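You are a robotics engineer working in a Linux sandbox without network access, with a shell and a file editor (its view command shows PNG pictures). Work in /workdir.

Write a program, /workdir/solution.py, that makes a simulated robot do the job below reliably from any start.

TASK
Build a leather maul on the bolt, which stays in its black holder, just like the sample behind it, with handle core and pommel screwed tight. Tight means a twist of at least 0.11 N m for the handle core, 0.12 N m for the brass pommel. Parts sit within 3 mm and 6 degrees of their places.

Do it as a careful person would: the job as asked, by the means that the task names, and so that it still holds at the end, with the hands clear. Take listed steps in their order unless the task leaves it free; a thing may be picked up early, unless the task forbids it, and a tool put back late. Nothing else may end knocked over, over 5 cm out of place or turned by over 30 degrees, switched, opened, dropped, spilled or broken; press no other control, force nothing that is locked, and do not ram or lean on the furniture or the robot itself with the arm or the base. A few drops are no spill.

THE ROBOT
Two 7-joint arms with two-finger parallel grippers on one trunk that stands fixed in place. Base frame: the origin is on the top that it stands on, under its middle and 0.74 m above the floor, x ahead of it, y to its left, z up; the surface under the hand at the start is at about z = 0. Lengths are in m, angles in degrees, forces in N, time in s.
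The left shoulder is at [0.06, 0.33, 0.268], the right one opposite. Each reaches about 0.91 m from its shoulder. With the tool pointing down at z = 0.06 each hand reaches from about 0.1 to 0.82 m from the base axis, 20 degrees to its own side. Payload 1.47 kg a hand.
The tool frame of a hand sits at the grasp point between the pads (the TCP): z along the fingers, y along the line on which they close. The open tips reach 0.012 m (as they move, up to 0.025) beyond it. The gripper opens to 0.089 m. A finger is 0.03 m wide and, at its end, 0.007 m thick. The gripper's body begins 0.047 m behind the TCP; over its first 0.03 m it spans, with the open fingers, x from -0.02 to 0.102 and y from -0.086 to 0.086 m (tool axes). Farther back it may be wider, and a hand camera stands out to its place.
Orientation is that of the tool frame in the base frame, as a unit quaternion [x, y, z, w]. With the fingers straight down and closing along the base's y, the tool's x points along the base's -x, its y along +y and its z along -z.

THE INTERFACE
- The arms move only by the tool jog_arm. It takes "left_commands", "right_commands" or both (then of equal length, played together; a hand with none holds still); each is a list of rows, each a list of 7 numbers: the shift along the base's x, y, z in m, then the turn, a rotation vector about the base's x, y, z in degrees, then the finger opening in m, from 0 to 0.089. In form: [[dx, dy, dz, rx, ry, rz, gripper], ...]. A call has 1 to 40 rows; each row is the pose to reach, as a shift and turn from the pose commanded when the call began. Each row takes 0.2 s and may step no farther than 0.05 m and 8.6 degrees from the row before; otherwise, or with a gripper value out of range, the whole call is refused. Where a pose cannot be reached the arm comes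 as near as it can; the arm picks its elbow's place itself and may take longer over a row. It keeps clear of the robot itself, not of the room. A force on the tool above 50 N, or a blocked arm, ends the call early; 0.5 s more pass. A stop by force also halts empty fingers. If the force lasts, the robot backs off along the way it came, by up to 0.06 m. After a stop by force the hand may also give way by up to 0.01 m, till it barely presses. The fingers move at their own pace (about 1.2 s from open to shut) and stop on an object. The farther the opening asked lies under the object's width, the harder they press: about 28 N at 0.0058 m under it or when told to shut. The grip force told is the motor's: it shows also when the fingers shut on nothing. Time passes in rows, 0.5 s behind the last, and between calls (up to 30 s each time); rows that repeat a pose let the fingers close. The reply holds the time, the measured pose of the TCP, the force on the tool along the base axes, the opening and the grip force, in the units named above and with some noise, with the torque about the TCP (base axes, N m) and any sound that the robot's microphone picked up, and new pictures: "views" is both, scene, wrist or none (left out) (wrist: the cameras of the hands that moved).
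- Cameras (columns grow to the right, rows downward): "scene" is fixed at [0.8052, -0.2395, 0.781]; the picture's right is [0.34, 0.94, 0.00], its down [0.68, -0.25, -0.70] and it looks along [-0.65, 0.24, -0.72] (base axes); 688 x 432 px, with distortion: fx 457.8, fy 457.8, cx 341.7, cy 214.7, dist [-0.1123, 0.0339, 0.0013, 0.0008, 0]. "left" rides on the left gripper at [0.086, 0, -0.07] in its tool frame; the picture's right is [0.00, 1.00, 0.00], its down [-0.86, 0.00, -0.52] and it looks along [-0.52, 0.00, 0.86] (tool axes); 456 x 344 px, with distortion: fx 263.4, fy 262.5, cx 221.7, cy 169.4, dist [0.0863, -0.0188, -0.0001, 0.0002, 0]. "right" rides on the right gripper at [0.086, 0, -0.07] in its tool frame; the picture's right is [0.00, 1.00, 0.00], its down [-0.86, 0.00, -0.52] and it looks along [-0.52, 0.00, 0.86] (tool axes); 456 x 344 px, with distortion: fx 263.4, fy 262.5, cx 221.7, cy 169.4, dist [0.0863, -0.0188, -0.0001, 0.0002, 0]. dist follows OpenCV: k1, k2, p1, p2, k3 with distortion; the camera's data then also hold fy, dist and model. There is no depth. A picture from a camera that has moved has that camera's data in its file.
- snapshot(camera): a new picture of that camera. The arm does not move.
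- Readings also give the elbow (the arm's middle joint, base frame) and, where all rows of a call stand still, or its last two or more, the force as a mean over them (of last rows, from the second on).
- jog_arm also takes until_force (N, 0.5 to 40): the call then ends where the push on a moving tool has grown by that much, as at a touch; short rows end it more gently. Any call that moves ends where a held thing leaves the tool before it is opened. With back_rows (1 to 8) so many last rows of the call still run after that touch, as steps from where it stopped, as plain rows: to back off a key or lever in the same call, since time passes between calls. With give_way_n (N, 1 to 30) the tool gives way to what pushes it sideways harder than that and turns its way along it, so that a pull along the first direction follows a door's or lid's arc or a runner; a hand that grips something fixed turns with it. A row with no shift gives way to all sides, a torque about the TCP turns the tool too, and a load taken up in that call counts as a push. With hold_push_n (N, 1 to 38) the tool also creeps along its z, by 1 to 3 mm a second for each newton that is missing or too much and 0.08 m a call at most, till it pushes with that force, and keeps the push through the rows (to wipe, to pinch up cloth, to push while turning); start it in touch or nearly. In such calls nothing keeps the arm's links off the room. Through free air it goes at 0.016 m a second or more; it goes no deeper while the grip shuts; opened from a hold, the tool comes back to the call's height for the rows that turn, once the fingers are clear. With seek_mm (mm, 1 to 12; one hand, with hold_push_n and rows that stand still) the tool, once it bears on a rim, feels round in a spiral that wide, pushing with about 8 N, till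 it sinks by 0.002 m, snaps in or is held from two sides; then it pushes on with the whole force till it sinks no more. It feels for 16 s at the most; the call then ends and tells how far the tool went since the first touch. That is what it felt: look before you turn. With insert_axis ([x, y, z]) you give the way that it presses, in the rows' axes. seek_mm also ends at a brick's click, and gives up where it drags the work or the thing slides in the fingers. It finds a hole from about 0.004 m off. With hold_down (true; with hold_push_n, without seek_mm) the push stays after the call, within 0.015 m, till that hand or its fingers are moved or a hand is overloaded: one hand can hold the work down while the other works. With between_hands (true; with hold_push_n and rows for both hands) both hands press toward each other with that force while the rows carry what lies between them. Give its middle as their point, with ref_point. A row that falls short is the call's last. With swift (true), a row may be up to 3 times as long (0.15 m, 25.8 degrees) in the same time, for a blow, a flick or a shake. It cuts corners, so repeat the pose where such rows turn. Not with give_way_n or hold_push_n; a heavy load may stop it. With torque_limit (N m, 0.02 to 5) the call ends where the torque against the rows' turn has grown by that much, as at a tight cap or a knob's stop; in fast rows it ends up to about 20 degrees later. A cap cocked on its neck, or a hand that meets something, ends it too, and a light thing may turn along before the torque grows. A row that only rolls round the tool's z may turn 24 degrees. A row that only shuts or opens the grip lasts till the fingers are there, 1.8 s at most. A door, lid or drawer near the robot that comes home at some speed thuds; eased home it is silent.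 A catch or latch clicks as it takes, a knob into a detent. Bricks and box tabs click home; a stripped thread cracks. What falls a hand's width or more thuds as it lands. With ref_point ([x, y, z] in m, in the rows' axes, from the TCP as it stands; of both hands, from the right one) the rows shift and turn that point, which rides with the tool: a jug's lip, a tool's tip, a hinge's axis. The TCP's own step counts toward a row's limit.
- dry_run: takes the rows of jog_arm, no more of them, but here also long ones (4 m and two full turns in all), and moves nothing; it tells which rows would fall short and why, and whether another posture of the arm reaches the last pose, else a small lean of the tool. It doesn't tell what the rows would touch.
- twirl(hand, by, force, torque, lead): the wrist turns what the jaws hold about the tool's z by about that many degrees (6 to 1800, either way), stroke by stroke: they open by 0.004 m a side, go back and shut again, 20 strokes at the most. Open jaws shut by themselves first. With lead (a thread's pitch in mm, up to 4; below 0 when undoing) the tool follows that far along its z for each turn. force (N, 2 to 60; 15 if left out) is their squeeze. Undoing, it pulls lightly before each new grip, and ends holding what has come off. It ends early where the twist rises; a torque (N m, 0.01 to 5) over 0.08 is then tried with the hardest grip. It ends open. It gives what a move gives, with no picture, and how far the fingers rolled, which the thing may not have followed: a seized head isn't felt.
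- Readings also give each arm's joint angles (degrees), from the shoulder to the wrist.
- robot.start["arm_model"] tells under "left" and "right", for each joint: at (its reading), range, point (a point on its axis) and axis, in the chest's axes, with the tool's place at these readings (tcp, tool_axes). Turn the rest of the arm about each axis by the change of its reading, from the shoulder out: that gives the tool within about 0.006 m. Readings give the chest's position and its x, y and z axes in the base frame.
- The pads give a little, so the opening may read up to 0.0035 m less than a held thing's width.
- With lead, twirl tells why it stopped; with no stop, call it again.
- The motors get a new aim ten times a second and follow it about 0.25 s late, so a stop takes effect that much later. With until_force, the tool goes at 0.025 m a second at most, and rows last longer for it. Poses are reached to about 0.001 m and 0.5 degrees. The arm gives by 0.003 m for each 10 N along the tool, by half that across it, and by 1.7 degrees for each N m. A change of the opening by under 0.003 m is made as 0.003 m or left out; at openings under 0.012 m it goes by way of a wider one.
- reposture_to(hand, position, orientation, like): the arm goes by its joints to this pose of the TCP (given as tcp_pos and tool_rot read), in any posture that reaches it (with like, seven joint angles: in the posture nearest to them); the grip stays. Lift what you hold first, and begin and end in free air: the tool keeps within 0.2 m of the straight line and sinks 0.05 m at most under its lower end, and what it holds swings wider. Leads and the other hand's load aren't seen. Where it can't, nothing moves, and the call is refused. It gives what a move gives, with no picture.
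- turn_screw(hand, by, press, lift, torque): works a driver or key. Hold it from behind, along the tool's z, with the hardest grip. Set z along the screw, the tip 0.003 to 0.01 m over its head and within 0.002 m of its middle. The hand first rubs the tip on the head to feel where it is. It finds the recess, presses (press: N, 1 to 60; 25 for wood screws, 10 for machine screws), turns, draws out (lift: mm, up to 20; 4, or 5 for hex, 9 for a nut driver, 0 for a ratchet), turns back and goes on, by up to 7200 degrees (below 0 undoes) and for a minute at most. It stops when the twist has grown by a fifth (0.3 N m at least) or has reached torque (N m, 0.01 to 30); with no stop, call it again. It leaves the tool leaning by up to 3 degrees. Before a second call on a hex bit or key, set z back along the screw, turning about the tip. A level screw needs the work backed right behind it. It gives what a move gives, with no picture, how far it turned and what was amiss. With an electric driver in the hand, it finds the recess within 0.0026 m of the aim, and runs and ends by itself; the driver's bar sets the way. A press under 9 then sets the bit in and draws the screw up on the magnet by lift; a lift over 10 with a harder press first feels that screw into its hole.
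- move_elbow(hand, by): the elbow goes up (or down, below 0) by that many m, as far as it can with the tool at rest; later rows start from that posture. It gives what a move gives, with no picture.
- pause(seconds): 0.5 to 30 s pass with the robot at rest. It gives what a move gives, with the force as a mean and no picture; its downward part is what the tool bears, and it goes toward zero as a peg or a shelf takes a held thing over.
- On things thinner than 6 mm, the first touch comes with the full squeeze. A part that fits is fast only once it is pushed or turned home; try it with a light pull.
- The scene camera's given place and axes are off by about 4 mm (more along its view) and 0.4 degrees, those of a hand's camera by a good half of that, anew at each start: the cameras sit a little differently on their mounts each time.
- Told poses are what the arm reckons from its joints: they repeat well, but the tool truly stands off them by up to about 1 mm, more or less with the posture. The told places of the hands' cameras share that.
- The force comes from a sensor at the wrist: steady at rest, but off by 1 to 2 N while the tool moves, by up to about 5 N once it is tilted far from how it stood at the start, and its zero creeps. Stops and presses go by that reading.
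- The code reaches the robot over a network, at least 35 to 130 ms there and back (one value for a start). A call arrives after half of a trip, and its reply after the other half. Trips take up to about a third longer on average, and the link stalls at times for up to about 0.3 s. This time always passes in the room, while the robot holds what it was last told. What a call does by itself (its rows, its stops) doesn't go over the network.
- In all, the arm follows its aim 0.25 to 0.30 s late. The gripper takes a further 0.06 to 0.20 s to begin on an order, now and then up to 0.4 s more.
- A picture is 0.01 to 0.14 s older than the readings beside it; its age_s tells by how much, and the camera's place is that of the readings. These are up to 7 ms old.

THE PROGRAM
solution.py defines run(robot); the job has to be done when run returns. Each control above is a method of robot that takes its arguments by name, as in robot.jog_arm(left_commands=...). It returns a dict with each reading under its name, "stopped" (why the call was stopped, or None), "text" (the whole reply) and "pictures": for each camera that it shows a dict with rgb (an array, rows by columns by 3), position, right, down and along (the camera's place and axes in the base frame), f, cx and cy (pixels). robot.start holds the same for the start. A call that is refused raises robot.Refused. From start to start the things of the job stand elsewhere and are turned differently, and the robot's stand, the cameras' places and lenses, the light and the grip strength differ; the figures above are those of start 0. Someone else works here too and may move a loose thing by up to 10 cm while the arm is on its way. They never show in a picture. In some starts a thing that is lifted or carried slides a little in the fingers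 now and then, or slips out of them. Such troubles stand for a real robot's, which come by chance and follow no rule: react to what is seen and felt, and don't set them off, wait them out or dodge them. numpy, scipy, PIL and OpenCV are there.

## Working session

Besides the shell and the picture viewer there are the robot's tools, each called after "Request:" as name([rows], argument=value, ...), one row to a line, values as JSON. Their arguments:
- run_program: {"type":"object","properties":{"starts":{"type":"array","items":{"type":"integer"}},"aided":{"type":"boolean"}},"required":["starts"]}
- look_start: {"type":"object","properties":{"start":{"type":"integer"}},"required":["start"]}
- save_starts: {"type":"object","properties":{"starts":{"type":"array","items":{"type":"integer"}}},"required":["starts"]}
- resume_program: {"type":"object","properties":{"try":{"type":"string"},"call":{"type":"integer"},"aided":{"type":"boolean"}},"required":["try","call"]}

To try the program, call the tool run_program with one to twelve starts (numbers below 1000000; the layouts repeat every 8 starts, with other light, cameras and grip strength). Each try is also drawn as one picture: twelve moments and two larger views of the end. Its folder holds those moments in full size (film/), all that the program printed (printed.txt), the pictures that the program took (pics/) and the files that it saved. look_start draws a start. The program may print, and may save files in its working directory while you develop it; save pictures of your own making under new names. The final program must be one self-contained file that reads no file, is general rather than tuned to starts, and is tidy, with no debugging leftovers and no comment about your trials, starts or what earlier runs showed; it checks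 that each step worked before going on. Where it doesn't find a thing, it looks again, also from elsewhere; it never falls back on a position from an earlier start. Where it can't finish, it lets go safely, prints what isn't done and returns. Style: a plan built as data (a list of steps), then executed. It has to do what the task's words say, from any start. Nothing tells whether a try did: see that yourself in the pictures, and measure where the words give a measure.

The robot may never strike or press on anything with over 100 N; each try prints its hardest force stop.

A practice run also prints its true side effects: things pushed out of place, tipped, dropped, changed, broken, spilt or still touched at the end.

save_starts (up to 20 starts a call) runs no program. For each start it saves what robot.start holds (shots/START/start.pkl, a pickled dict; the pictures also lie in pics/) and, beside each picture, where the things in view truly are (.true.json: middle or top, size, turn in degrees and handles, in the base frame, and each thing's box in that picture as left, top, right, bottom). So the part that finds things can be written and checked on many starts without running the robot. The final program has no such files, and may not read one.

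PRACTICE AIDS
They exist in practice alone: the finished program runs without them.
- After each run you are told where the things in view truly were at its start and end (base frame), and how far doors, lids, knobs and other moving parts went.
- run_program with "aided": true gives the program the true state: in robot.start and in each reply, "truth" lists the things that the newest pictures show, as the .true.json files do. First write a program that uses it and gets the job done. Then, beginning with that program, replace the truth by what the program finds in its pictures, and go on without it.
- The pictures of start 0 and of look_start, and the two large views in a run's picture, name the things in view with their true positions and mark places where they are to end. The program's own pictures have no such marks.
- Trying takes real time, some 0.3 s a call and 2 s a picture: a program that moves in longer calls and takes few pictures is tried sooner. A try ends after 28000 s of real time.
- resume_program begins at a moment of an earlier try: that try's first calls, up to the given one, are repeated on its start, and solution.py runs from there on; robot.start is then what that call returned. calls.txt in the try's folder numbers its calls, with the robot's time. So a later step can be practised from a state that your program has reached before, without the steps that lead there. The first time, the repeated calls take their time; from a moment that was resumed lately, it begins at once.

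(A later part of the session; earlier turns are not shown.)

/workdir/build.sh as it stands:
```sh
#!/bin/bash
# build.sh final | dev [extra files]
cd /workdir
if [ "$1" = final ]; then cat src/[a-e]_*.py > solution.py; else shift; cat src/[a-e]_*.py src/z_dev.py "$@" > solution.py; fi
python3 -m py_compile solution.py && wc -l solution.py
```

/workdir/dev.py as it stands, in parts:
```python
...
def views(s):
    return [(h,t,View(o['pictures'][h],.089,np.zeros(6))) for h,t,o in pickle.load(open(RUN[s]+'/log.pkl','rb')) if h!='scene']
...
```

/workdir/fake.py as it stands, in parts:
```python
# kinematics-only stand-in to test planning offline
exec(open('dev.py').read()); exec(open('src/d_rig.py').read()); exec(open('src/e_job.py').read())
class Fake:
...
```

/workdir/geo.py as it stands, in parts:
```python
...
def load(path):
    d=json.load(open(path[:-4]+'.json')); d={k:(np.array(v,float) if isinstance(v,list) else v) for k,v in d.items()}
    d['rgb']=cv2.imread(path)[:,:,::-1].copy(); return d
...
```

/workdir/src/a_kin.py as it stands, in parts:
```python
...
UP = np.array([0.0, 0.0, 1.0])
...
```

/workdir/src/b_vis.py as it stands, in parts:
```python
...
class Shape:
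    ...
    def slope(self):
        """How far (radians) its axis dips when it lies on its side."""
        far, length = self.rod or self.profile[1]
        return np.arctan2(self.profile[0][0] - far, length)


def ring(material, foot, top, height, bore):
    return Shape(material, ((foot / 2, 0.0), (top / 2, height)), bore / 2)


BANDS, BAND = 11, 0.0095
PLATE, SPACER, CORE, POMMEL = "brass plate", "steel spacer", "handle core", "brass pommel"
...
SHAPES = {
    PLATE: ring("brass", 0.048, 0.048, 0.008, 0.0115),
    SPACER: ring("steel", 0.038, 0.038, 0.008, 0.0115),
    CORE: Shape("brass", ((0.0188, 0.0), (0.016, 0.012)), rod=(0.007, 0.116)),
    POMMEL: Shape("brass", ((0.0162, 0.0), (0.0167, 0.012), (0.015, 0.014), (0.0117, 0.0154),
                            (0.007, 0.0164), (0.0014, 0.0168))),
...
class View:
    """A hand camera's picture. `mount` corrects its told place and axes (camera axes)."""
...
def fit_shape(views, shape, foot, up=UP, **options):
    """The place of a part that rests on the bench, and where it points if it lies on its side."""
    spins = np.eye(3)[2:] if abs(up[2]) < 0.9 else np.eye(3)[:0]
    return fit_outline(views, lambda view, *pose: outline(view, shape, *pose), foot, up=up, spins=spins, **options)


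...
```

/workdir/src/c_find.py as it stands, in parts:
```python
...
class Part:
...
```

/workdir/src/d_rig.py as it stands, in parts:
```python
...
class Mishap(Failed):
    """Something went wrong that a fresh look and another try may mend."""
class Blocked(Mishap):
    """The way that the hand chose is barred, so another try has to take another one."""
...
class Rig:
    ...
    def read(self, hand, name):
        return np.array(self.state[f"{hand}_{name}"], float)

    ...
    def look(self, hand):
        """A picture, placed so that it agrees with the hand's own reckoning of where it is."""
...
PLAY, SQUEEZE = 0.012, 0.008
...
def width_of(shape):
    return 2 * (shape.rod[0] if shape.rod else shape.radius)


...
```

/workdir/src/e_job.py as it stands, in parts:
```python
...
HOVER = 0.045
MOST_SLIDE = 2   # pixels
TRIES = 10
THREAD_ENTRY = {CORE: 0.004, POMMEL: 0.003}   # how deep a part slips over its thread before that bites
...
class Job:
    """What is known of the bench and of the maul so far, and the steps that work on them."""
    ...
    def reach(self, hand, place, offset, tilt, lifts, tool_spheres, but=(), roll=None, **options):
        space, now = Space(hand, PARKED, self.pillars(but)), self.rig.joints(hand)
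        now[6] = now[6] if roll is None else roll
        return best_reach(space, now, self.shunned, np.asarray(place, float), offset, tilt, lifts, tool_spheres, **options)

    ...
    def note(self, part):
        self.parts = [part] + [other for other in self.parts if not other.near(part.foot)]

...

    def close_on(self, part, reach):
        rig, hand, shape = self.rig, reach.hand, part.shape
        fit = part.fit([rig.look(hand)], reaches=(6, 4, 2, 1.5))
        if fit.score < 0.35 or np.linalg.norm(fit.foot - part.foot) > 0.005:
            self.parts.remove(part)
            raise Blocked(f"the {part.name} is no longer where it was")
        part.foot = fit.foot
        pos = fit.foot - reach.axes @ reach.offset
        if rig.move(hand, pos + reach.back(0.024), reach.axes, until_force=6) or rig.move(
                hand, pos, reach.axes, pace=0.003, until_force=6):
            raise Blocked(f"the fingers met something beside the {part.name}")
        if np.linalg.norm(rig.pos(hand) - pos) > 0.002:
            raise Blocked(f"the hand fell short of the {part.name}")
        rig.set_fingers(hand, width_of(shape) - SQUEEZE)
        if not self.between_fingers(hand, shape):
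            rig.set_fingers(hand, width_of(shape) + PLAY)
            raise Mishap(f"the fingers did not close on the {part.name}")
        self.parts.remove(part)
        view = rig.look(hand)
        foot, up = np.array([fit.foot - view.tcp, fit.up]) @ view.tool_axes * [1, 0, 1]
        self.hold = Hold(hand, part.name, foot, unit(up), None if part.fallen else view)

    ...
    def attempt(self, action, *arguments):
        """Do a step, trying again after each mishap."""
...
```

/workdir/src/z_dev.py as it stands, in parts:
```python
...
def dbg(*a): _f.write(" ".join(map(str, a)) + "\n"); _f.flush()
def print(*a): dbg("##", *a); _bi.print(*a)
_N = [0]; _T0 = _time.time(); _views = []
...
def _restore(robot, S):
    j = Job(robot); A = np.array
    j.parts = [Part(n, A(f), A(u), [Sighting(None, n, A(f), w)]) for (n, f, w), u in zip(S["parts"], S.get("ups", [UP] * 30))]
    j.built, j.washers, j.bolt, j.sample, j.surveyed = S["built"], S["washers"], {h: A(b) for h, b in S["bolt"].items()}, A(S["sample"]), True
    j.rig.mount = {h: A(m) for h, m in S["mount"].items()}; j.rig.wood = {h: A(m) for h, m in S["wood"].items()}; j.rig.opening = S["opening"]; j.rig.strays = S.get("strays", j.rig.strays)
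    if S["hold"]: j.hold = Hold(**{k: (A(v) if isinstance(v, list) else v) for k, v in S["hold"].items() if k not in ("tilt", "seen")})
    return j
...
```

```bash
cd /workdir && cat src/c_find.py src/d_rig.py
```

```text
def brass_things(view, area=BENCH):
    """Places (x, y) on the bench where the picture shows a patch of brass."""
    grid = bench_grid(0.008, 0.002, area)
    near = np.linalg.norm(grid - view.pos, axis=2) < 2.4 * view.pos[2]
    share = cv2.GaussianBlur((view.brass(grid) * near).astype(np.float32), None, 5.0)
    return grid[(share == maximum_filter(share, 21)) & (share > 0.35)][:, :2]


def tint_misfit(tint, material):
    usual, spread = TINTS[material]
    return np.linalg.norm((tint - usual) / spread)


def tint_on_bench(view, foot):
    """The tint of what lies at `foot`; None where the bench doesn't show round it."""
    top = view.colour(circles(foot, [0.0095, 0.0115, 0.0135], 0.010))
    colours, seen = view.sample(circles(foot, [0.036, 0.044, 0.052], 0.0))
    bench = view.tint(colours[seen])
    bench = bench[np.hypot(bench[:, 0], bench[:, 2]) < 0.1]
    if top is None or len(bench) < max(0.35 * seen.sum(), 12):
        return None
    return view.tint(top) - [0, np.median(bench[:, 1]), 0]


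@dataclass(eq=False)
class Sighting:
    view: View
    name: str
    foot: np.ndarray
    score: float


def bare(view, foot):
    """Whether the picture shows nothing but bench at the place."""
    colours, seen = view.sample(circles(foot, [0.002, 0.006, 0.011], 0.010))
    tint = view.tint(colours.mean(axis=1))
    return seen.all() and np.abs(tint[:, ::2]).max() < 0.035 and np.ptp(tint[:, 1]) < 0.2


def domed(view, foot):
    """Whether brass shows in the middle, as on the pommel, and not the core's steel rod."""
    return view.brass(circles(foot, [0.002, 0.004], 0.016)).mean() > 0.35


def identify(view, place, names, reaches=(3, 2, 1.5, 1.5)):
    """Which of the named parts lies at the place, if any."""
    tint = tint_on_bench(view, np.append(place, 0.0))
    best, fits = None, {}
    for name in names if tint is not None else ():
        shape = SHAPES[name]
        misfit = tint_misfit(tint, shape.material)
        if misfit > 4.5:
            continue
        if shape.profile not in fits:
            fits[shape.profile] = fit_shape([view], shape, [*place, 0.0], reaches=reaches)
        fit = fits[shape.profile]
        if not shape.bore and domed(view, fit.foot) != (name == POMMEL):
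            continue
        score = fit.score - 0.03 * misfit
        if fit.seen > 0.6 and fit.score > 0.45 and (best is None or score > best.score):
            best = Sighting(view, name, fit.foot, score)
    return best


def fallen_poses(shape):
    """The ways that a part may lie, other than upright: the height of its foot, and its axis."""
    cos, sin = np.cos(shape.slope), np.sin(shape.slope)
    poses = [(shape.profile[0][0] * cos, way * cos - UP * sin) for way in round_about(48)]
    return poses + [(shape.height, -UP)] if shape.slope and not shape.rod else poses


def fallen_guesses(view, shape, fixtures):
    """The feet and axes at which a fallen part's edges would best run along the picture's."""
    grain, places = view.grain(), bench_grid(0.0, 0.003)
    places = places[view.sample(places + 0.015 * UP)[1] & (np.linalg.norm(places - view.pos, axis=2) < 0.55)]
    places = places[pillar_gaps(places, np.zeros(len(places)), fixtures).min(axis=1) > 0]
    tiles = (places // 0.08) @ [100, 1, 0]
    guesses = []
    for tile in np.unique(tiles):
        middle = places[tiles == tile].mean(axis=0)
        shifts = places[tiles == tile] - middle
        for height, up in fallen_poses(shape):
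            points, _, along = outline(view, shape, middle + height * UP, up)[:, ::3]
            along = unit(view.project(points + 1e-4 * along) - view.project(points)) @ [1, 1j]
            pixels = np.round(view.project(points + shifts[:, None])).astype(int)
            column, row = np.clip(pixels, 0, np.array(grain.shape[::-1]) - 1).T
            scores = -np.real(np.conj(along ** 2) @ grain[row, column]) / len(points)
            guesses.append((scores.max(), middle + shifts[np.argmax(scores)] + height * UP, up))
    return [guess[1:] for guess in sorted(guesses, key=lambda guess: -guess[0])[:60]]


def sight_fallen(view, name, fixtures):
    """Where, clear of the fixtures, the picture may show the named part on its side or upside down."""
    fits = [fit_shape([view], SHAPES[name], foot, up, reaches=(4, 3, 2, 1.5))
            for foot, up in fallen_guesses(view, SHAPES[name], fixtures)]
    fits = sorted((fit for fit in fits if fit.seen > 0.7 and fit.score > 0.45), key=lambda fit: -fit.score)
    return [Part(name, fit.foot, fit.up) for fit in fits[:12]]


def sight_parts(view, area=BENCH):
    """All parts that the picture shows within the area."""
    found = [identify(view, place, (CORE, POMMEL, PLATE), (6, 4, 3, 2, 1.5))
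             for place in brass_things(view, area)]
    for place, radius in round_things(view, area):
        names = [name for name, shape in SHAPES.items()
                 if shape.bore and abs(shape.profile[-1][0] - radius) < 0.0035]
        found.append(identify(view, place, names))
    kept = []
    for sighting in sorted(filter(None, found), key=lambda s: -s.score):
        if all(np.linalg.norm(sighting.foot - other.foot) > 0.025 for other in kept):
            kept.append(sighting)
    return kept


@dataclass(eq=False)
class Part:
    name: str
    foot: np.ndarray
    up: np.ndarray = field(default_factory=UP.copy)
    sightings: list = field(default_factory=list)

    @property
    def shape(self):
        return SHAPES[self.name]

    @property
    def fallen(self):
        return self.up[2] < 0.9

    def near(self, place):
        """Whether it takes up the room of a part that stands or lies at the place."""
        return np.hypot(*(self.foot - place)[:2]) < 0.025

    def fit(self, views, **options):
        return fit_shape(views, self.shape, self.foot, self.up, **options)

    @property
    def weight(self):
        return sum(s.score for s in self.sightings if s.name == self.name)

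    def add(self, sighting):
        self.sightings.append(sighting)
        self.foot = sighting.foot
        self.name = max(SHAPES, key=lambda name: sum(s.score for s in self.sightings if s.name == name))


def merge(sightings):
    """The parts that the sightings add up to."""
    parts = []
    for sighting in sorted(sightings, key=lambda s: -s.score):
        part = next((p for p in parts if p.near(sighting.foot)), None)
        if part is None:
            part = Part(sighting.name, sighting.foot)
            parts.append(part)
        part.add(sighting)
        part.foot = np.median([s.foot for s in part.sightings], axis=0)
    return parts


def slide_between(before, after, shape, foot):
    """By how many pixels a held part, its foot given in the tool frame, has slid between two pictures."""
    pixels = before.project(outline(before, shape, before.tcp + before.tool_axes @ foot)[0])
    mask = cv2.fillConvexPoly(np.zeros_like(before.free), cv2.convexHull(np.round(pixels).astype(np.int32)), 1)
    mask = cv2.dilate(mask, np.ones((7, 7))) > 0
    first, second = before.grain()[mask], after.grain()
    return abs(max(range(-25, 26), key=lambda rows: np.vdot(first, np.roll(second, rows, axis=0)[mask]).real))


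def find_holder(views):
    """Where the pictures show the bolt's bright head in the middle of a black boss, or None."""
    area, step = ((0.10, 0.42), (-0.20, 0.20)), 0.002
    grid = bench_grid(SEAT, step, area)
    x, y = np.mgrid[-16:17, -16:17] * step
    head, boss = np.hypot(x, y) < 0.010, np.abs(np.hypot(x, y) - 0.024) < 0.007
    total = np.zeros(grid.shape[:2])
    for view in views:
        colours, seen = view.sample(grid)
        dark = ((view.tint(colours)[..., 1] < -0.45) & seen).astype(np.float32)
        light = seen - dark
        total += cv2.filter2D(dark, -1, boss / boss.sum()) ** 4 * cv2.filter2D(light, -1, head / head.sum())
    total = cv2.GaussianBlur(total, None, 1.5)
    return grid.reshape(-1, 3)[np.argmax(total)] * [1, 1, 0] if total.max() > 0.3 else None


def bolt_outline(view, top, up):
    return np.hstack([side_edges(view, top, up, BOLT_RADIUS, np.linspace(-0.060, -0.006, 16)),
                      rim_edge(top, up, BOLT_FLAT, round_about(24))])


def find_bolt(views, guess):
    """The middle of the bolt's top."""
    starts = [guess + [x, y, 0] for x in (-0.004, 0, 0.004) for y in (-0.004, 0, 0.004)]
    fits = [fit_outline(views, bolt_outline, [*start[:2], BOLT_TOP], (5, 3, 2)) for start in starts]
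    return fit_outline(views, bolt_outline, max(fits, key=lambda f: f.score).foot, ways=np.eye(3))


def calibrate(marks):
    """The camera's mount that brings marks, each a list of (view, place seen), to agree."""
    seen = [(i, view, view.project(place)) for i, mark in enumerate(marks) for view, place in mark]
    first = np.array([np.mean([place for _, place in mark], axis=0) for mark in marks])
    views = {id(view): view for _, view, _ in seen}.values()
    spread = np.repeat([0.002, np.radians(0.25)], 3)
    play = np.where(first[:, 2:] > 0.05, 0.003, [0.01, 0.01, 0.0003])

    def misfit(x):
        for view in views:
            view.remount(x[:6] * spread)
        places = first + x[6:].reshape(-1, 3) * play
        pixels = np.concatenate([view.project(places[i]) - pixel for i, view, pixel in seen]) / 0.5
        return np.concatenate([x, pixels / (1 + (pixels / 2) ** 2) ** 0.25])

    best = least_squares(misfit, np.zeros(6 + first.size), max_nfev=12).x
    misfit(best)
    return best[:6] * spread


def front_of(view, feet, radius, heights):
    """Points on the side of upright cylinders that faces the camera: (..., height, 3, 3)."""
    toward = unit((view.pos - feet) * [1, 1, 0])[..., None, None, :]
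    aside = np.cross(UP, toward)
    angle = np.radians([-30.0, 0.0, 30.0])[:, None]
    return (feet[..., None, None, :] + np.asarray(heights)[:, None, None] * UP
            + radius * (np.cos(angle) * toward + np.sin(angle) * aside))


def find_maul(view, area, height):
    """The foot of a finished maul's grip, found by the brass below and above it; or None."""
    length = BANDS * BAND
    brass = [-0.010, -0.0065, -0.003, length + 0.003, length + 0.006, length + 0.009]
    other = [-0.020, -0.017, 0.003, 0.007, length - 0.007, length - 0.003]
    feet = bench_grid(height, 0.003, area).reshape(-1, 3)
    share = view.brass(front_of(view, feet, 0.017, brass + other).reshape(-1, 36, 3))
    scores = (np.minimum(share[:, :9].mean(axis=1), share[:, 9:18].mean(axis=1))
              + share[:, :18].mean(axis=1) - share[:, 18:].mean(axis=1)) / 2
    return feet[scores > scores.max() - 0.05].mean(axis=0) if scores.max() > 0.6 else None


def grip_outline(view, foot, up):
    return side_edges(view, foot, up, 0.016, np.linspace(0.005, BANDS * BAND - 0.005, 16))


def read_grip(view, foot):
    """The washers of a grip, from its foot up, read where each band shows the most even colour."""
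    heights = (np.arange(BANDS)[:, None] + np.linspace(0.1, 0.9, 7)) * BAND
    toward = unit((view.pos - foot) * [1, 1, 0])
    feet = foot + np.array([nearer * toward + higher * UP for nearer in np.linspace(-0.008, 0.008, 9)
                            for higher in np.linspace(-0.003, 0.003, 7)])
    tints = view.tint(view.sample(front_of(view, feet, 0.016, heights.ravel()))[0])
    tints = tints.reshape(len(feet), *heights.shape, -1, 3)
    tints = np.median(tints[np.argmin(tints.var(axis=2).sum(axis=(1, 2, 3))), :, 2:-2], axis=(1, 2))
    return [min(WASHERS, key=lambda name: np.linalg.norm((tint - EDGE_TINTS[WASHERS[name].material])
                                                         * [1, 0.3, 0.3])) for tint in tints]


# --------------------------------------------------------------------------------------------
# Moving
# --------------------------------------------------------------------------------------------

class Mishap(Failed):
    """Something went wrong that a fresh look and another try may mend."""


class Blocked(Mishap):
    """The way that the hand chose is barred, so another try has to take another one."""


def rolls(degrees, count):
    """Rows that turn a hand clockwise about the vertical."""
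    return np.outer(np.linspace(0, degrees, count + 1)[1:], [0, 0, 0, 0, 0, -1])


class Rig:
    """The robot's readings and its basic moves."""

    def __init__(self, robot):
        self.robot = robot
        self.state = dict(robot.start)
        self.opening = dict.fromkeys(HANDS, FULL_OPENING)
        self.mount = {hand: np.zeros(6) for hand in HANDS}
        self.wood = dict.fromkeys(HANDS)
        self.strays = {hand: [] for hand in HANDS}
        self.aim = {hand: (self.pos(hand), self.axes(hand)) for hand in HANDS}

    def call(self, control, **arguments):
        try:
            reply = getattr(self.robot, control)(**arguments)
        except self.robot.Refused as refusal:
            raise Blocked(f"{control} was refused: {refusal}") from refusal
        self.state.update(reply)
        return reply["stopped"]

    def read(self, hand, name):
        return np.array(self.state[f"{hand}_{name}"], float)

    def pos(self, hand):
        return self.read(hand, "tcp_pos")

    def axes(self, hand):
        return Rotation.from_quat(self.read(hand, "tool_rot")).as_matrix()

    def joints(self, hand):
        return self.read(hand, "joint angles")

    def gap(self, hand):
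        return float(self.read(hand, "finger_gap"))

    def look(self, hand):
        """A picture, placed so that it agrees with the hand's own reckoning of where it is."""
        self.call("snapshot", camera=hand)
        picture = self.state["pictures"][hand]
        self.strays[hand].append(picture["position"] - self.pos(hand) - self.axes(hand) @ CAMERA_PLACE)
        view = View(picture, self.gap(hand), self.mount[hand], self.wood[hand], np.mean(self.strays[hand], axis=0))
        self.wood[hand] = view.wood
        return view

    def jog(self, hand, steps, **options):
        """Rows of a shift and a turn; tells why the call stopped early, or None."""
        rows = [[*map(float, step), float(self.opening[hand])] for step in steps]
        stopped = self.call("jog_arm", **{f"{hand}_commands": rows}, **options)
        (pos, axes), shift = self.aim[hand], np.array(rows[-1][:3])
        self.aim[hand] = (pos + shift, Rotation.from_rotvec(rows[-1][3:6], degrees=True).as_matrix() @ axes)
        if stopped and "row's line" in stopped:
            self.aim[hand] = (pos + unit(shift) * (unit(shift) @ (self.pos(hand) - pos)), axes)
        elif stopped or "hold_push_n" in options or np.linalg.norm(pos + shift - self.pos(hand)) > 0.004:
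            self.aim[hand] = (self.pos(hand), self.axes(hand))
        return stopped

    def move(self, hand, pos, axes=None, pace=0.02, **options):
        """Go straight to a pose, by `pace` metres a row at most."""
        turning = np.zeros(3)
        if axes is not None:
            turning = Rotation.from_matrix(axes @ self.aim[hand][1].T).as_rotvec(degrees=True)
        shift = pos - self.aim[hand][0]
        count = int(np.clip(np.ceil(max(np.linalg.norm(shift) / pace, np.linalg.norm(turning) / 5)), 1, 40))
        return self.jog(hand, np.linspace(0, np.append(shift, turning), count + 1)[1:], **options)

    def rise(self, hand, height):
        return self.move(hand, self.aim[hand][0] + height * UP)

    def set_fingers(self, hand, opening):
        if abs(opening - self.opening[hand]) > 1e-6:
            self.opening[hand] = opening
            self.jog(hand, np.zeros((2, 6)))

    def twirl(self, hand, degrees, torque):
        """Turn what the fingers hold clockwise along its thread, up to that twist; tells how far."""
        self.call("twirl", hand=hand, by=degrees, torque=torque, force=40, lead=np.sign(degrees) * PITCH * 1000)
        self.opening[hand] = round(self.gap(hand), 4)
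        self.aim[hand] = (self.pos(hand), self.axes(hand))
        return abs(float(self.state["fingers rolled"]))

    def twist(self, hand, middle, degrees=0.0):
        """Swing the hand clockwise round the vertical through `middle`; tells its twist on that when at rest."""
        arm = self.aim[hand][0] - middle
        self.jog(hand, [[*(turn("z", -angle) @ arm - arm), 0, 0, -angle] for angle in (degrees / 2, *[degrees] * 4)])
        lever = self.pos(hand) - middle
        return (self.read(hand, "ft_torque") + np.cross(lever, self.read(hand, "wrist_force")))[2]

    def follow(self, hand, path):
        """Go through the postures, in steps short enough to keep the arm on their line."""
        posture = self.joints(hand)
        for goal in path:
            count = int(np.ceil(np.max(np.abs(goal - posture) / [40, 40, 40, 40, 40, 40, 100])))
            for joints in np.linspace(posture, goal, count + 1)[1:]:
                pos, axes = forward(hand, joints)
                stopped = self.call("reposture_to", hand=hand, position=pos[0].tolist(), like=joints.tolist(),
                                    orientation=Rotation.from_matrix(axes[0]).as_quat().tolist())
                self.aim[hand] = (self.pos(hand), self.axes(hand)) if stopped else (pos[0], axes[0])
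                if stopped:
                    raise Blocked(f"the {hand} arm was {stopped}")
            posture = goal


# --------------------------------------------------------------------------------------------
# Choosing postures
# --------------------------------------------------------------------------------------------

YAWS = np.arange(-180.0, 180.0, 5.0)
SWINGS = np.array([0.0, -15.0, 15.0, -30.0, 30.0, -45.0, 45.0])
# The hand's tilt, and where across the pads the part is pinched, in the order of preference.
GRIPS = [(tilt, share) for share in (0.5, 0.75, 0.25) for tilt in (0, -10, 10, -20, 20, -30, 30, -40, 40, 50, 60)]
RIGHTING_TILTS = (-30, -20, -40, -10, 0, 40, 50, 60)
SLANTS = np.vstack([0 * UP, 0.2 * round_about(6), 0.5 * round_about(8)])
LEAST_CLEARANCE, GOOD_CLEARANCE = 0.001, 0.010
TIP_HEIGHT = 0.002
CORE_HOLD = 0.085
PLAY, SQUEEZE = 0.012, 0.008


def stand_pillars(place):
    x, y = place[:2]
    return [(x + dx, y + dy, 0.030, 0.008) for dx in (-0.018, 0.018) for dy in (-0.028, 0.028)] + [
        (x, y, 0.031, SEAT)]


def part_pillars(shape, foot, up=UP):
    lean = np.hypot(*up[:2])
    pieces = [(shape.radius, shape.height)] + ([(shape.rod[0], CORE_TOP)] if shape.rod else [])
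    return [(x, y, radius, max(z, foot[2]) + radius * lean) for radius, length in pieces
            for x, y, z in foot + np.outer(np.linspace(length, 0, 1 + int(length * lean / 0.008)), up)]


def width_of(shape):
    return 2 * (shape.rod[0] if shape.rod else shape.radius)


def hold_offset(shape, tilt, share):
    """Where the foot of an upright part lies in the tool frame, held with that grip."""
    tip, lean = tip_reach(width_of(shape)), np.radians(max(abs(tilt), 0.1))
    down, side = tool_axes(0.0, tilt).T @ -UP, np.copysign(1.0, tilt)
    if shape.rod:
        return np.array([0.03 * (share - 0.5), 0.0, tip - 0.014]) + CORE_HOLD * down
    depth = min(0.65 * shape.height, 0.008) - TIP_HEIGHT
    inward = share * min(depth / np.tan(lean), 0.03 * np.cos(lean)) - (1 - share) * depth * np.tan(lean)
    return [-0.015 * side, 0.0, tip] + TIP_HEIGHT * down + inward * side * np.cross([0.0, 1.0, 0.0], down)


def fallen_offset(part, yaw, tilt):
    """Where the foot of a fallen part lies in the tool frame, pinched near the ends of the pads."""
    shape, axes = part.shape, tool_axes(yaw, float(tilt))
    pinch = part.foot + part.up * (0.045 if shape.rod else 0.002 if shape.slope > 0 else shape.height / 2)
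    pinch[2] = max(pinch[2], TIP_HEIGHT + np.abs(axes[2]) @ [0.015, 0.0, 0.008])
    return np.array([0.0, 0.0, tip_reach(width_of(shape)) - 0.008]) + (part.foot - pinch) @ axes


def standing_tilt(up):
    """The hand's tilt at which a part stands upright whose axis in the tool frame is `up`."""
    return round(np.degrees(np.arctan2(up[0], -up[2])))


def release_tilts(shape, standing):
    """Tilts of the hand at which a part may be let go: to stand, to tip onto its foot, or else to lie on its side."""
    leans = [0] if shape.rod else [0, 20, 40] + [90 + np.degrees(shape.slope)] * (abs(standing) > 115)
    tilts = [standing - np.copysign(lean, standing) for lean in leans if lean <= abs(standing)]
    return [tilt for tilt in tilts if -42 <= tilt <= 70]


@dataclass
class Hold:
    """A part in a hand: its foot and its upward axis in the tool frame."""
    hand: str
    name: str
    foot: np.ndarray
    up: np.ndarray
    seen: View = None   # the hand's picture of it as the fingers closed, as long as it sits like that

    @property
    def shape(self):
        return SHAPES[self.name]

    @property
    def true(self):
        """Whether the part hangs upright and straight below the hand, where the fingers took it."""
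        return abs(standing_tilt(self.up)) < 3 and abs(self.foot[0]) < 0.002 and self.seen is not None

    def foot_height(self, tilt):
        """How high its foot is when it, or else a finger, comes down on the bench with the hand at that tilt."""
        vertical = tool_axes(0.0, float(tilt))[2]
        rise = np.clip(vertical @ self.up, -1, 1)
        corners = np.array([(x, 0.0, tip_reach(width_of(self.shape))) for x in (-0.015, 0.015)])
        return max(0.001 - np.min((corners - self.foot) @ vertical),
                   *(r * np.sqrt(1 - rise ** 2) - z * rise for r, z in self.shape.profile))

    def spheres(self):
        shape = self.shape
        radius = shape.height / 2
        aside = np.cross(self.up, [0.0, 1.0, 0.0])
        rim = round_about(10) @ np.array([aside, np.cross(self.up, aside), self.up]) * (shape.radius - 0.6 * radius)
        spheres = [np.column_stack([self.foot + self.up * radius + rim, np.full(10, radius)])]
        if shape.rod:
            spheres.append(beads(self.foot + self.up * 0.02, self.foot + self.up * 0.12, 0.008, 0.012))
        return np.vstack(spheres)


@dataclass
class Reach:
    """A hand's way to a place: its pose there, and its postures there, just above and high up."""
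    hand: str
    tilt: float
    yaw: float
    offset: np.ndarray
    pos: np.ndarray
    postures: np.ndarray
    clearance: float
    cost: float

    @property
    def axes(self):
        return tool_axes(self.yaw, float(self.tilt))

    def back(self, height):
        """The step back along the fingers that rises by that much."""
        return self.axes[:, 2] * height / self.axes[2, 2]


def best_reach(space, now, shunned, place, offset, tilt, lifts, tool_spheres, yaws=YAWS, enough=0.02):
    """The best way, unlike the shunned ones, to bring the tool's point `offset` down to `place`; or None."""
    yaw, swing, flipped = (a.ravel() for a in np.meshgrid(yaws, SWINGS, [False, True]))
    axes = tool_axes(yaw, np.full(len(yaw), float(tilt)))
    pos = place - axes @ offset
    low = axes[:, None, :, 2] * lifts[0] / axes[:, None, 2:, 2]
    rise = (UP + SLANTS) * (lifts[1] - lifts[0])
    shifts = np.hstack([0 * low, low / 2, low, low + rise / 2, low + rise])
    postures = inverse(space.hand, pos[:, None] + shifts, axes[:, None], swing[:, None], flipped[:, None])
    usable = in_range(postures) & (np.abs(postures - postures[:, 2:3]).max(axis=2) < 35)
    for other in shunned:
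        if other.hand == space.hand and np.linalg.norm(pos - other.pos, axis=1).min() < 0.015:
            usable[(other.tilt == tilt) & (np.abs(wrap(yaw - other.yaw)) < 15)] = False
            usable[np.abs(postures[:, 0] - other.postures[0])[:, :6].max(axis=1) < 8] = False
    effort = np.abs(postures[:, 2] - now) @ [0.2, 0.3, 0.2, 0.1, 0.1, 0.1, 0.08] + np.abs(swing)

    def cost_of(i, clearance):
        return effort[i] + 300 * np.maximum(0.0, 1 - clearance / enough) ** 2

    choices = np.flatnonzero(usable[:, :3].all(axis=1))
    lowest = space.clearance(postures[choices, 0], tool_spheres, bench=False)
    hopes = np.where(lowest < LEAST_CLEARANCE, np.inf, cost_of(choices, lowest))
    best, limit = None, np.inf
    for hope, i in sorted(zip(hopes, choices)):
        if hope >= limit:
            break
        gaps = np.zeros(shifts.shape[1])
        gaps[usable[i]] = space.clearance(postures[i, usable[i]], tool_spheres, bench=False)
        ways = np.minimum(gaps[3:].reshape(2, -1).min(axis=0), min(*gaps[:3], enough))
        way = np.argmax(ways > ways.max() - 0.0005)
        if ways[way] >= LEAST_CLEARANCE and cost_of(i, ways[way]) < limit:
            limit = cost_of(i, ways[way])
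            best = Reach(space.hand, tilt, yaw[i], offset, pos[i], postures[i, [0, 2, 3 + len(SLANTS) + way]],
                         ways[way], limit)
    return best
```

```bash
cd /workdir && cat src/z_dev.py t_f.py sumry.py
```

```text
# ---- development wrapper (not part of the final program)
import pickle as _pk, time as _time, traceback as _tb, builtins as _bi
np.set_printoptions(precision=1, suppress=True, linewidth=200)
_f = open("dbg.txt", "w")
def dbg(*a): _f.write(" ".join(map(str, a)) + "\n"); _f.flush()
def print(*a): dbg("##", *a); _bi.print(*a)
_N = [0]; _T0 = _time.time(); _views = []
_call = Rig.call
def _logged(self, control, **k):
    _N[0] += 1
    try: r = _call(self, control, **k)
    except Exception as e:
        dbg(_N[0], control, "EXC", e); raise
    if control == "snapshot": dbg(_N[0], "snap", k["camera"]); return r
    h = k.get("hand") or ("left" if "left_commands" in k else "right")
    ex = {a: b for a, b in k.items() if a not in ("hand", "position", "orientation", "like") and not a.endswith("commands")}
    if "like" in k: ex["dq"] = int(np.abs(self.joints(h) - k["like"]).max())
    if h + "_commands" in k: c = k[h + "_commands"]; ex["n"] = len(c); ex["d"] = (np.array(c[-1]) * [1e3, 1e3, 1e3, 1, 1, 1, 1e3]).round(1).tolist()
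    dbg(_N[0], "%.1f" % self.state["time_s"], control[:5], h[0], self.pos(h) * 1000, self.joints(h).round().astype(int), "F", self.read(h, "wrist_force"), "T", (self.read(h, "ft_torque") * 1000).round().astype(int), "g %.1f/%.0f" % (self.gap(h) * 1000, self.read(h, "gripper_force")), str(ex).replace("'", ""), r or "")
    extra = [l for l in self.state["text"].split("\n") if not l.startswith(("left_", "right_", "time_s", "chest")) and l.strip()]
    if extra and (r or control not in ("reposture_to",) and (len(ex) > 3 or control != "jog_arm") or any(not l.startswith(("left joints allow", "right joints allow")) for l in extra)): dbg("     >", " | ".join(extra)[:500])
    return r
Rig.call = _logged
_ERR = []
def _track(name):
    f = getattr(Rig, name)
    def g(self, hand, *a, **k):
        r = f(self, hand, *a, **k)
        _ERR.append((name, hand, _N[0], self.pos(hand) - self.aim[hand][0], Rotation.from_matrix(self.axes(hand) @ self.aim[hand][1].T).as_rotvec(degrees=True), r, dict(k)))
        return r
    setattr(Rig, name, g)
_track("jog"); _track("follow")
_twist = Rig.twist
def _twist2(self, *a):
    r = _twist(self, *a); dbg("  twist %.0f" % (r * 1000)); return r
Rig.twist = _twist2
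_slide = slide_between
def slide_between(*a):
    r = _slide(*a); dbg("  slide", r); return r
_look = Rig.look
def _look2(self, hand):
    v = _look(self, hand); v.n = _N[0]
    j = _JOB[0]
    _views.append(dict(n=_N[0], hand=hand, pic=dict(self.state["pictures"][hand], position=v.told_pos), gap=self.gap(hand), mount=self.mount[hand], wood=v.wood, pos=self.pos(hand), axes=self.axes(hand),
                       hold=None if j.hold is None else dict(vars(j.hold), seen=None), built=list(j.built), bolt=dict(j.bolt), fixtures=j.fixtures(), parts=[(p.name, p.foot) for p in j.parts], by=_tb.extract_stack()[-2].name))
    return v
Rig.look = _look2
_JOB = [None]; _STATES = {}
def _state(j):
    return dict(ups=[p.up.tolist() for p in j.parts], parts=[(p.name, p.foot.tolist(), p.weight) for p in j.parts], built=list(j.built), washers=j.washers, bolt={h: b.tolist() for h, b in j.bolt.items()},
                sample=None if j.sample is None else j.sample.tolist(), mount={h: m.tolist() for h, m in j.rig.mount.items()}, wood={h: None if m is None else m.tolist() for h, m in j.rig.wood.items()},
                opening=dict(j.rig.opening), strays={h: [np.mean(s, axis=0).tolist()] * 20 if s else [] for h, s in j.rig.strays.items()}, hold=None if j.hold is None else {k: (v.tolist() if isinstance(v, np.ndarray) else v) for k, v in vars(j.hold).items() if k != 'seen'})
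_init = Job.__init__
def _init2(self, robot):
    _init(self, robot); _JOB[0] = self
Job.__init__ = _init2
def _wrap(name):
    f = getattr(Job, name)
    def g(self, *a, **k):
        if name in ("thread", "screw", "inspect", "tighten", "search"):
            _STATES[_N[0]] = _state(self)
            dbg("=====", name, *a, "after call", _N[0], "real %.0f" % (_time.time() - _T0))
        r = f(self, *a, **k)
        if name == "plan_grasp": dbg("  grasp", r[0].name, r[0].foot[:2] * 1000, r[1].hand, "tilt", r[1].tilt, "clear %.0f" % (r[1].clearance * 1000), r[1].postures[0].round().astype(int))
        if name == "see_held": dbg("  held", (r - self.hold.foot) * 1000)
        if name == "search": dbg("  found", [(p.name, (p.foot * 1000).round().tolist(), p.up.round(2).tolist()) for p in self.named(a[0])])
        if name == "free_spot": dbg("  spot", r[0] * 1000, "tilt", r[1].tilt, "standing", standing_tilt(self.hold.up), "clear %.0f" % (r[1].clearance * 1000))
        if name == "lower": dbg("  above %.1f" % (r * 1000))
        if name == "survey":
            dbg("  bolt", {h: b * 1000 for h, b in self.bolt.items()}, "sample", self.sample * 1000, [w[:3] for w in self.washers])
            dbg("  parts", "; ".join("%s %d %d w%.1f" % (p.name, *p.foot[:2] * 1000, p.weight) for p in self.parts))
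        return r
    setattr(Job, name, g)
    PLAN[:] = [(w, g if act is f else act, *rest) for w, act, *rest in PLAN]
for _n in ("thread", "screw", "inspect", "plan_grasp", "survey", "see_held", "lower", "tighten", "search", "free_spot"):
    if hasattr(Job, _n): _wrap(_n)
def _restore(robot, S):
    j = Job(robot); A = np.array
    j.parts = [Part(n, A(f), A(u), [Sighting(None, n, A(f), w)]) for (n, f, w), u in zip(S["parts"], S.get("ups", [UP] * 30))]
    j.built, j.washers, j.bolt, j.sample, j.surveyed = S["built"], S["washers"], {h: A(b) for h, b in S["bolt"].items()}, A(S["sample"]), True
    j.rig.mount = {h: A(m) for h, m in S["mount"].items()}; j.rig.wood = {h: A(m) for h, m in S["wood"].items()}; j.rig.opening = S["opening"]; j.rig.strays = S.get("strays", j.rig.strays)
    if S["hold"]: j.hold = Hold(**{k: (A(v) if isinstance(v, list) else v) for k, v in S["hold"].items() if k not in ("tilt", "seen")})
    return j
_run = run
def run(robot):
    try:
        if "_experiment" in globals(): _experiment(robot)
        else: _run(robot)
    except Exception:
        dbg(_tb.format_exc()); _bi.print(_tb.format_exc()[-600:])
    finally:
        if _JOB[0]: _STATES[_N[0]] = _state(_JOB[0])
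        _pk.dump(_ERR, open("err.pkl", "wb")); _pk.dump(_views, open("views.pkl", "wb")); _pk.dump(_STATES, open("states.pkl", "wb"))
        dbg("end real %.0f" % (_time.time() - _T0))
import sys,pickle,glob,numpy as np,cv2
src="".join(open(f).read() for f in sorted(glob.glob('src/[a-e]_*.py')))
exec(src)
np.set_printoptions(precision=1,suppress=True,linewidth=200)
tiles=[]; sh=SHAPES[POMMEL]
for run in sorted(glob.glob('runs/030_start[245]')+glob.glob('runs/02[47]_*')):
    V=pickle.load(open(f'{run}/views.pkl','rb')); out=[]
    for v in V:
        if v['by']!='close_on' or abs(v['gap']-0.0454)>0.0022 or (len(v['built'])<19 and '030' not in run): continue
        P=[f for n,f in v['parts'] if n==POMMEL]
        if not P or np.linalg.norm((P[0]-v['pos'])[:2])>0.09: continue
        view=View(v['pic'],v['gap'],v['mount'],v['wood']); f=P[0]*[1,1,0]
        a=fit_shape([view],sh,f,reaches=(6,4,2,1.5)); b=fit_shape([view],sh,f+sh.height*UP,-UP,reaches=(6,4,2,1.5))
        out.append('%d:%.2f(%.0f)/%.2f(%.0f)'%(v['n'],a.score,1000*np.linalg.norm((a.foot-f)[:2]),b.score,1000*np.linalg.norm((b.foot-f)[:2])))
        if ('030' in run or a.score<0.5) and len(tiles)<24:
            c=view.project(f+0.008*UP).round().astype(int); im=v['pic']['rgb'][max(c[1]-45,0):c[1]+45,c[0]-45:c[0]+45]
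            t=cv2.resize(im,(200,200),interpolation=cv2.INTER_CUBIC); cv2.putText(t,run[-2:]+':'+str(v['n']),(3,16),0,0.55,(255,0,0),2); tiles.append(t)
    print(run[5:],*out)
while len(tiles)%6: tiles.append(tiles[0]*0)
cv2.imwrite('tmp/h.png',np.vstack([np.hstack(tiles[i:i+6]) for i in range(0,len(tiles),6)])[...,::-1])
import sys,re
for run in sys.argv[1:]:
    print('#',run)
    out=[]
    for l in open(f'runs/{run}/dbg.txt'):
        l=l.rstrip()
        if l.startswith('====='): m=re.match(r'===== (\w+) (.*?) ?after call (\d+)',l); out.append('\n%s@%s:'%(m.group(2)[:7] or m.group(1),m.group(3)))
        elif l.startswith('  grasp'): m=re.search(r'\[(.*?)\] (\w)\w+ tilt (\S+) clear (\d+)',l); out.append('G(%s)%s t%s c%s'%(','.join('%.0f'%float(x) for x in m.group(1).split()),m.group(2),m.group(3),m.group(4)))
        elif l.startswith('  held'): v=re.findall(r'-?[\d.]+',l); out.append('h%s,%s'%(v[0],v[1]))
        elif l.startswith('  slide'): out.append('s'+l.split()[1])
        elif l.startswith('  above'): out.append('a'+l.split()[1])
        elif l.startswith('  twist'): out.append('TW'+l.split()[1])
        elif l.startswith('##'): out.append('<<'+l[3:].replace('; trying again','')[-45:]+'>>')
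        elif 'seek_mm:' in l: out.append('SEEK')
        elif 'hold_push_n: 15' in l: out.append('PUSH')
        elif 'fingers rolled' in l: out.append('tw'+re.search(r'rolled: (\S+)',l).group(1)+('!' if 'stopped' in l else ''))
    print(' '.join(out))
```

```bash
cd /workdir && cat > t_cl.py <<'EOF'
import sys,pickle,glob,numpy as np,cv2,collections
src="".join(open(f).read() for f in sorted(glob.glob('src/[a-e]_*.py')))
exec(src)
# scores of the close look for each kind of part, and for the same fit on bare bench next to it
S=collections.defaultdict(list); B=collections.defaultdict(list); F=collections.defaultdict(list)
for run in sorted(glob.glob('runs/02[47]_*')):
    V=pickle.load(open(f'{run}/views.pkl','rb'))
    for v in V:
        if v['by']!='close_on': continue
        c=[(np.linalg.norm((f-v['pos'])[:2]),n,f) for n,f in v['parts'] if abs(v['gap']-width_of(SHAPES[n])-PLAY)<0.0025]
        if not c: continue
        d,n,f=min(c,key=lambda t:t[0])
        if d>0.04: continue
        view=View(v['pic'],v['gap'],v['mount'],v['wood']); sh=SHAPES[n]; f=f*[1,1,0]
        a=fit_shape([view],sh,f,reaches=(6,4,2,1.5))
        k=sh.material if sh.bore else n
        S[k].append(a.score)
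        if not sh.rod:
            b=fit_shape([view],sh,f+sh.height*UP,-UP,reaches=(6,4,2,1.5)); F[k].append(b.score-a.score)
        for dd in ((0.012,0),(0,0.012),(-0.02,0.0)):
            b=fit_shape([view],sh,f+[*dd,0],reaches=(6,4,2,1.5))
            if np.linalg.norm(b.foot-f-[*dd,0])<0.005: B[k].append(b.score)
for k in S: print('%-14s n=%3d min %.2f p10 %.2f med %.2f | off-place max %.2f p90 %.2f | flipped-minus-upright max %s'%(k,len(S[k]),min(S[k]),np.percentile(S[k],10),np.median(S[k]),max(B[k]),np.percentile(B[k],90),'%.2f'%max(F[k]) if F[k] else '-'))
EOF
time python3 t_cl.py
```

```text
brass          n= 20 min 0.62 p10 0.63 med 0.70 | off-place max 0.26 p90 0.22 | flipped-minus-upright max 0.01
rawhide        n= 98 min 0.07 p10 0.57 med 0.71 | off-place max 0.29 p90 0.22 | flipped-minus-upright max 0.04
steel          n= 17 min 0.62 p10 0.66 med 0.74 | off-place max 0.23 p90 0.20 | flipped-minus-upright max 0.01
handle core    n= 19 min 0.69 p10 0.75 med 0.82 | off-place max 0.35 p90 0.29 | flipped-minus-upright max -
black          n= 35 min 0.05 p10 0.50 med 0.65 | off-place max 0.29 p90 0.24 | flipped-minus-upright max 0.02
tan            n= 59 min 0.56 p10 0.64 med 0.72 | off-place max 0.39 p90 0.26 | flipped-minus-upright max 0.01
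brown          n= 80 min 0.55 p10 0.62 med 0.67 | off-place max 0.33 p90 0.25 | flipped-minus-upright max 0.03
red            n= 32 min 0.54 p10 0.60 med 0.69 | off-place max 0.29 p90 0.25 | flipped-minus-upright max 0.01
brass pommel   n= 29 min 0.25 p10 0.37 med 0.49 | off-place max 0.30 p90 0.25 | flipped-minus-upright max 0.02
real	0m43.495s
user	0m42.814s
sys	0m0.622s
```

```bash
cd /workdir && python3 - <<'EOF'
import re
def sub(path, old, new):
    s=open(path).read(); assert s.count(old)==1,(path,old,s.count(old)); open(path,'w').write(s.replace(old,new))
sub('src/b_vis.py','''        return np.arctan2(self.profile[0][0] - far, length)
''','''        return np.arctan2(self.profile[0][0] - far, length)

    @property
    def flips(self):
        """Whether it can rest upside down and is the wrong way round then."""
        return bool(self.slope) and not self.rod
''')
sub('src/c_find.py','if shape.slope and not shape.rod else poses','if shape.flips else poses')
sub('src/e_job.py','''    def close_on(self, part, reach):
        rig, hand, shape = self.rig, reach.hand, part.shape
        fit = part.fit([rig.look(hand)], reaches=(6, 4, 2, 1.5))
        if fit.score < 0.35 or np.linalg.norm(fit.foot - part.foot) > 0.005:
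            self.parts.remove(part)
            raise Blocked(f"the {part.name} is no longer where it was")
        part.foot = fit.foot
        pos = fit.foot - reach.axes @ reach.offset
''','''    def confirm(self, part, view):
        """The part's exact place in a close picture, if it is still there and lies as was thought."""
        fit = part.fit([view], reaches=WIDE_SEARCH)
        if part.shape.flips and not part.fallen:
            flipped = Part(part.name, part.foot + part.shape.height * UP, -UP)
            if flipped.fit([view], reaches=WIDE_SEARCH).score > max(fit.score + 0.1, 0.4):
                self.note(flipped)
                raise Mishap(f"the {part.name} lies upside down")
        least = 0.22 if part.name == POMMEL else 0.35   # the dome has a soft outline
        if fit.score < least or np.linalg.norm(fit.foot - part.foot) > 0.005:
            self.parts.remove(part)
            raise Blocked(f"the {part.name} is no longer where it was")
        part.foot = fit.foot
        return fit

    def close_on(self, part, reach):
        rig, hand, shape = self.rig, reach.hand, part.shape
        fit = self.confirm(part, rig.look(hand))
        pos = fit.foot - reach.axes @ reach.offset
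''')
sub('src/e_job.py','MOST_SLIDE = 2   # pixels\n','MOST_SLIDE, WIDE_SEARCH = 2, (6, 4, 2, 1.5)   # pixels\n')
EOF
./build.sh dev; cat tmp/e5.py; cat exp.sh
```

```text
1790 solution.py
_CASES = [(CORE, 0, 70), ("54 mm rawhide disc", -40, 85), (POMMEL, -30, 60), ("red washer", -40, 50), (POMMEL, -40, 85), (POMMEL, -40, 50), ("42 mm rawhide disc", -40, 85), (SPACER, -40, 50)]
def _experiment(robot):
    global GRIPS, release_tilts
    j = Job(robot); j.attempt(Job.survey)
    plates = np.array([(240, -314), (148, -208), (261, -299), (215, -314), (123, -228), (309, -315), (152, -214), (198, -220)]) / 1000
    discs = np.array([(234, -114), (416, -108), (412, -109), (320, -258), (244, -123), (285, -132), (236, -132), (400, -220)]) / 1000
    k = int(np.argmin(np.linalg.norm(plates - j.named(PLATE)[0].foot[:2], axis=1) + np.linalg.norm(discs - j.named("58 mm rawhide disc")[0].foot[:2], axis=1)))
    name, t0, t1 = _CASES[k]; print("case", k, name)
    j.attempt(Job.fetch, name)
    if t0:
        j.attempt(Job.set_down)
        g, GRIPS = GRIPS, [(t0, 0.5)]
        j.attempt(lambda j: j.take(*j.plan_grasp(j.choose(name)[:1])))
        GRIPS = g
    r, release_tilts = release_tilts, lambda shape, standing: [t1]
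    fh = Hold.foot_height
    for extra in (0, 0.005, 0.01, 0.02, 0.03, 0.04, 0.05):
        Hold.foot_height = lambda self, tilt: fh(self, tilt) + extra
        try: j.attempt(Job.set_down); break
        except Failed: pass
    release_tilts = r; Hold.foot_height = fh; print("extra", extra)
    dbg("===== LAID after call", _N[0]); _STATES[_N[0]] = _state(j)
    try:
        j.attempt(Job.fetch, name); print("fetched")
        j.attempt(Job.set_down)
        j.rig.look(j.course.hand)
    except Failed as e: print("FAILED", e)
#!/bin/bash
# exp.sh RUN CALL file : dev build that resumes with the job's state of that call
cd /workdir
python3 - "$1" "$2" > tmp/state.py <<'P'
import pickle,sys
S=pickle.load(open(f'runs/{sys.argv[1]}/states.pkl','rb')); k=int(sys.argv[2])
if k not in S: print(sorted(S),file=sys.stderr); k=min(c for c in S if c>=k)
print('_S=',repr(S[k]).replace('np.float64','').replace('np.int64','')); print('_N[0]=',sys.argv[2])
P
./build.sh dev tmp/state.py $3
```

```bash
cd /workdir && python3 sumry.py 027_start32 | cut -c1-200 | head -30; python3 -c "
import pickle;print(sorted(pickle.load(open('runs/027_start32/states.pkl','rb'))))"; ls tmp/*.py; cat tmp/e4.py | head -30
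```

```text
# 027_start32

brass p@43: G(240,-315)l t0 c20 s0 a-0.2 a-0.1 
58 mm r@63: G(234,-115)l t0 c20 s0 a-0.1 a0.0 
54 mm r@81: G(137,-96)l t0 c20 s0 a0.1 a0.3 
50 mm r@99: G(106,-216)l t-10 c20 G(320,-210)l t0 c20 s0 a-0.0 a1.1 
46 mm r@136: G(337,-86)l t0 c20 s0 a0.3 a0.9 
42 mm r@154: G(208,-199)l t0 c20 s0 a-0.0 a1.0 
steel s@172: G(351,-322)l t0 c20 s0 a-0.5 a1.0 
handle @194: G(61,-135)l t0 c20 s0 a-0.9 tw480.0 tw480.0 tw284.0! tw8.0! 
handle @216: TW33 TW86 TW138 TW174 TW194 TW229 TW266 TW288 TW322 TW319 TW265 TW246 TW245 TW65 
black w@246: G(339,124)r t0 c20 s0 a-0.0 a0.3 
tan was@267: G(356,21)r t0 c20 s1 a-0.7 a-0.4 
brown w@286: G(123,173)r t0 c20 <<er, or something near it, is not where it was>> 
brown w@289: G(119,179)r t0 c20 s0 a0.2 a-0.2 
brown w@306: G(253,242)r t0 c20 s1 a-0.7 a-0.4 
red was@325: G(373,210)r t0 c20 s0 a-0.2 a0.1 
tan was@344: G(150,245)r t0 c9 s0 a-0.4 a0.6 
red was@364: G(242,103)l t0 c20 s0 a0.1 a0.7 
brown w@393: G(330,276)l t0 c20 s0 a-0.1 a0.8 
brown w@412: G(333,330)l t0 c20 s0 a-0.3 a0.8 
tan was@431: G(137,1)l t0 c13 s0 a0.1 a0.9 
black w@453: G(101,114)r t0 c20 s0 a-0.1 a0.6 
brass p@482: G(42,222)r t-10 c7 <<refused: it found no way there; nothing moved>> 
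brass p@486: G(42,222)r t-10 c9 G(160,180)r t0 c20 s0 a0.2 tw480.0 tw480.0 tw254.0! tw2.0! 
brass p@531: TW-10 TW20 TW210 TW240 TW270 TW260 TW320 TW340 TW360 TW380 TW410 TW390 TW340 TW-0 
inspect@564: <<The maul is built.>>
[43, 63, 81, 99, 136, 154, 172, 194, 216, 246, 267, 286, 289, 306, 325, 344, 364, 393, 412, 431, 453, 482, 486, 531, 564, 567]
tmp/c1.py
tmp/c2.py
tmp/c3.py
tmp/c4.py
tmp/c5.py
tmp/c6.py
tmp/e1.py
tmp/e2.py
tmp/e3.py
tmp/e4.py
tmp/e5.py
tmp/g1.py
tmp/g2.py
tmp/g3.py
tmp/g4.py
tmp/max.py
tmp/p1.py
tmp/p2.py
tmp/state.py
def _experiment(robot):
    j = _restore(robot, _S)
    k = 1 + len(j.built)
    for words, *step in PLAN[k:k + 1]:
        j.attempt(*step)
```

```bash
cd /workdir && cat > tmp/e6.py <<'EOF'
def _experiment(robot):
    global FEWEST_TURNS
    j = _restore(robot, _S)
    un = Job.unscrew
    def once(self, turned):
        global FEWEST_TURNS
        FEWEST_TURNS = 2.5
        dbg("===== UNSCREW after call", _N[0])
        return un(self, turned)
    Job.unscrew = once
    FEWEST_TURNS = 5.5
    name = POMMEL if CORE in j.built else CORE
    j.attempt(Job.screw, name)
    j.attempt(Job.tighten, name, 0.12)
    j.rig.look(j.course.hand)
EOF
./exp.sh 027_start32 194 tmp/e6.py
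```

```text
1807 solution.py
```

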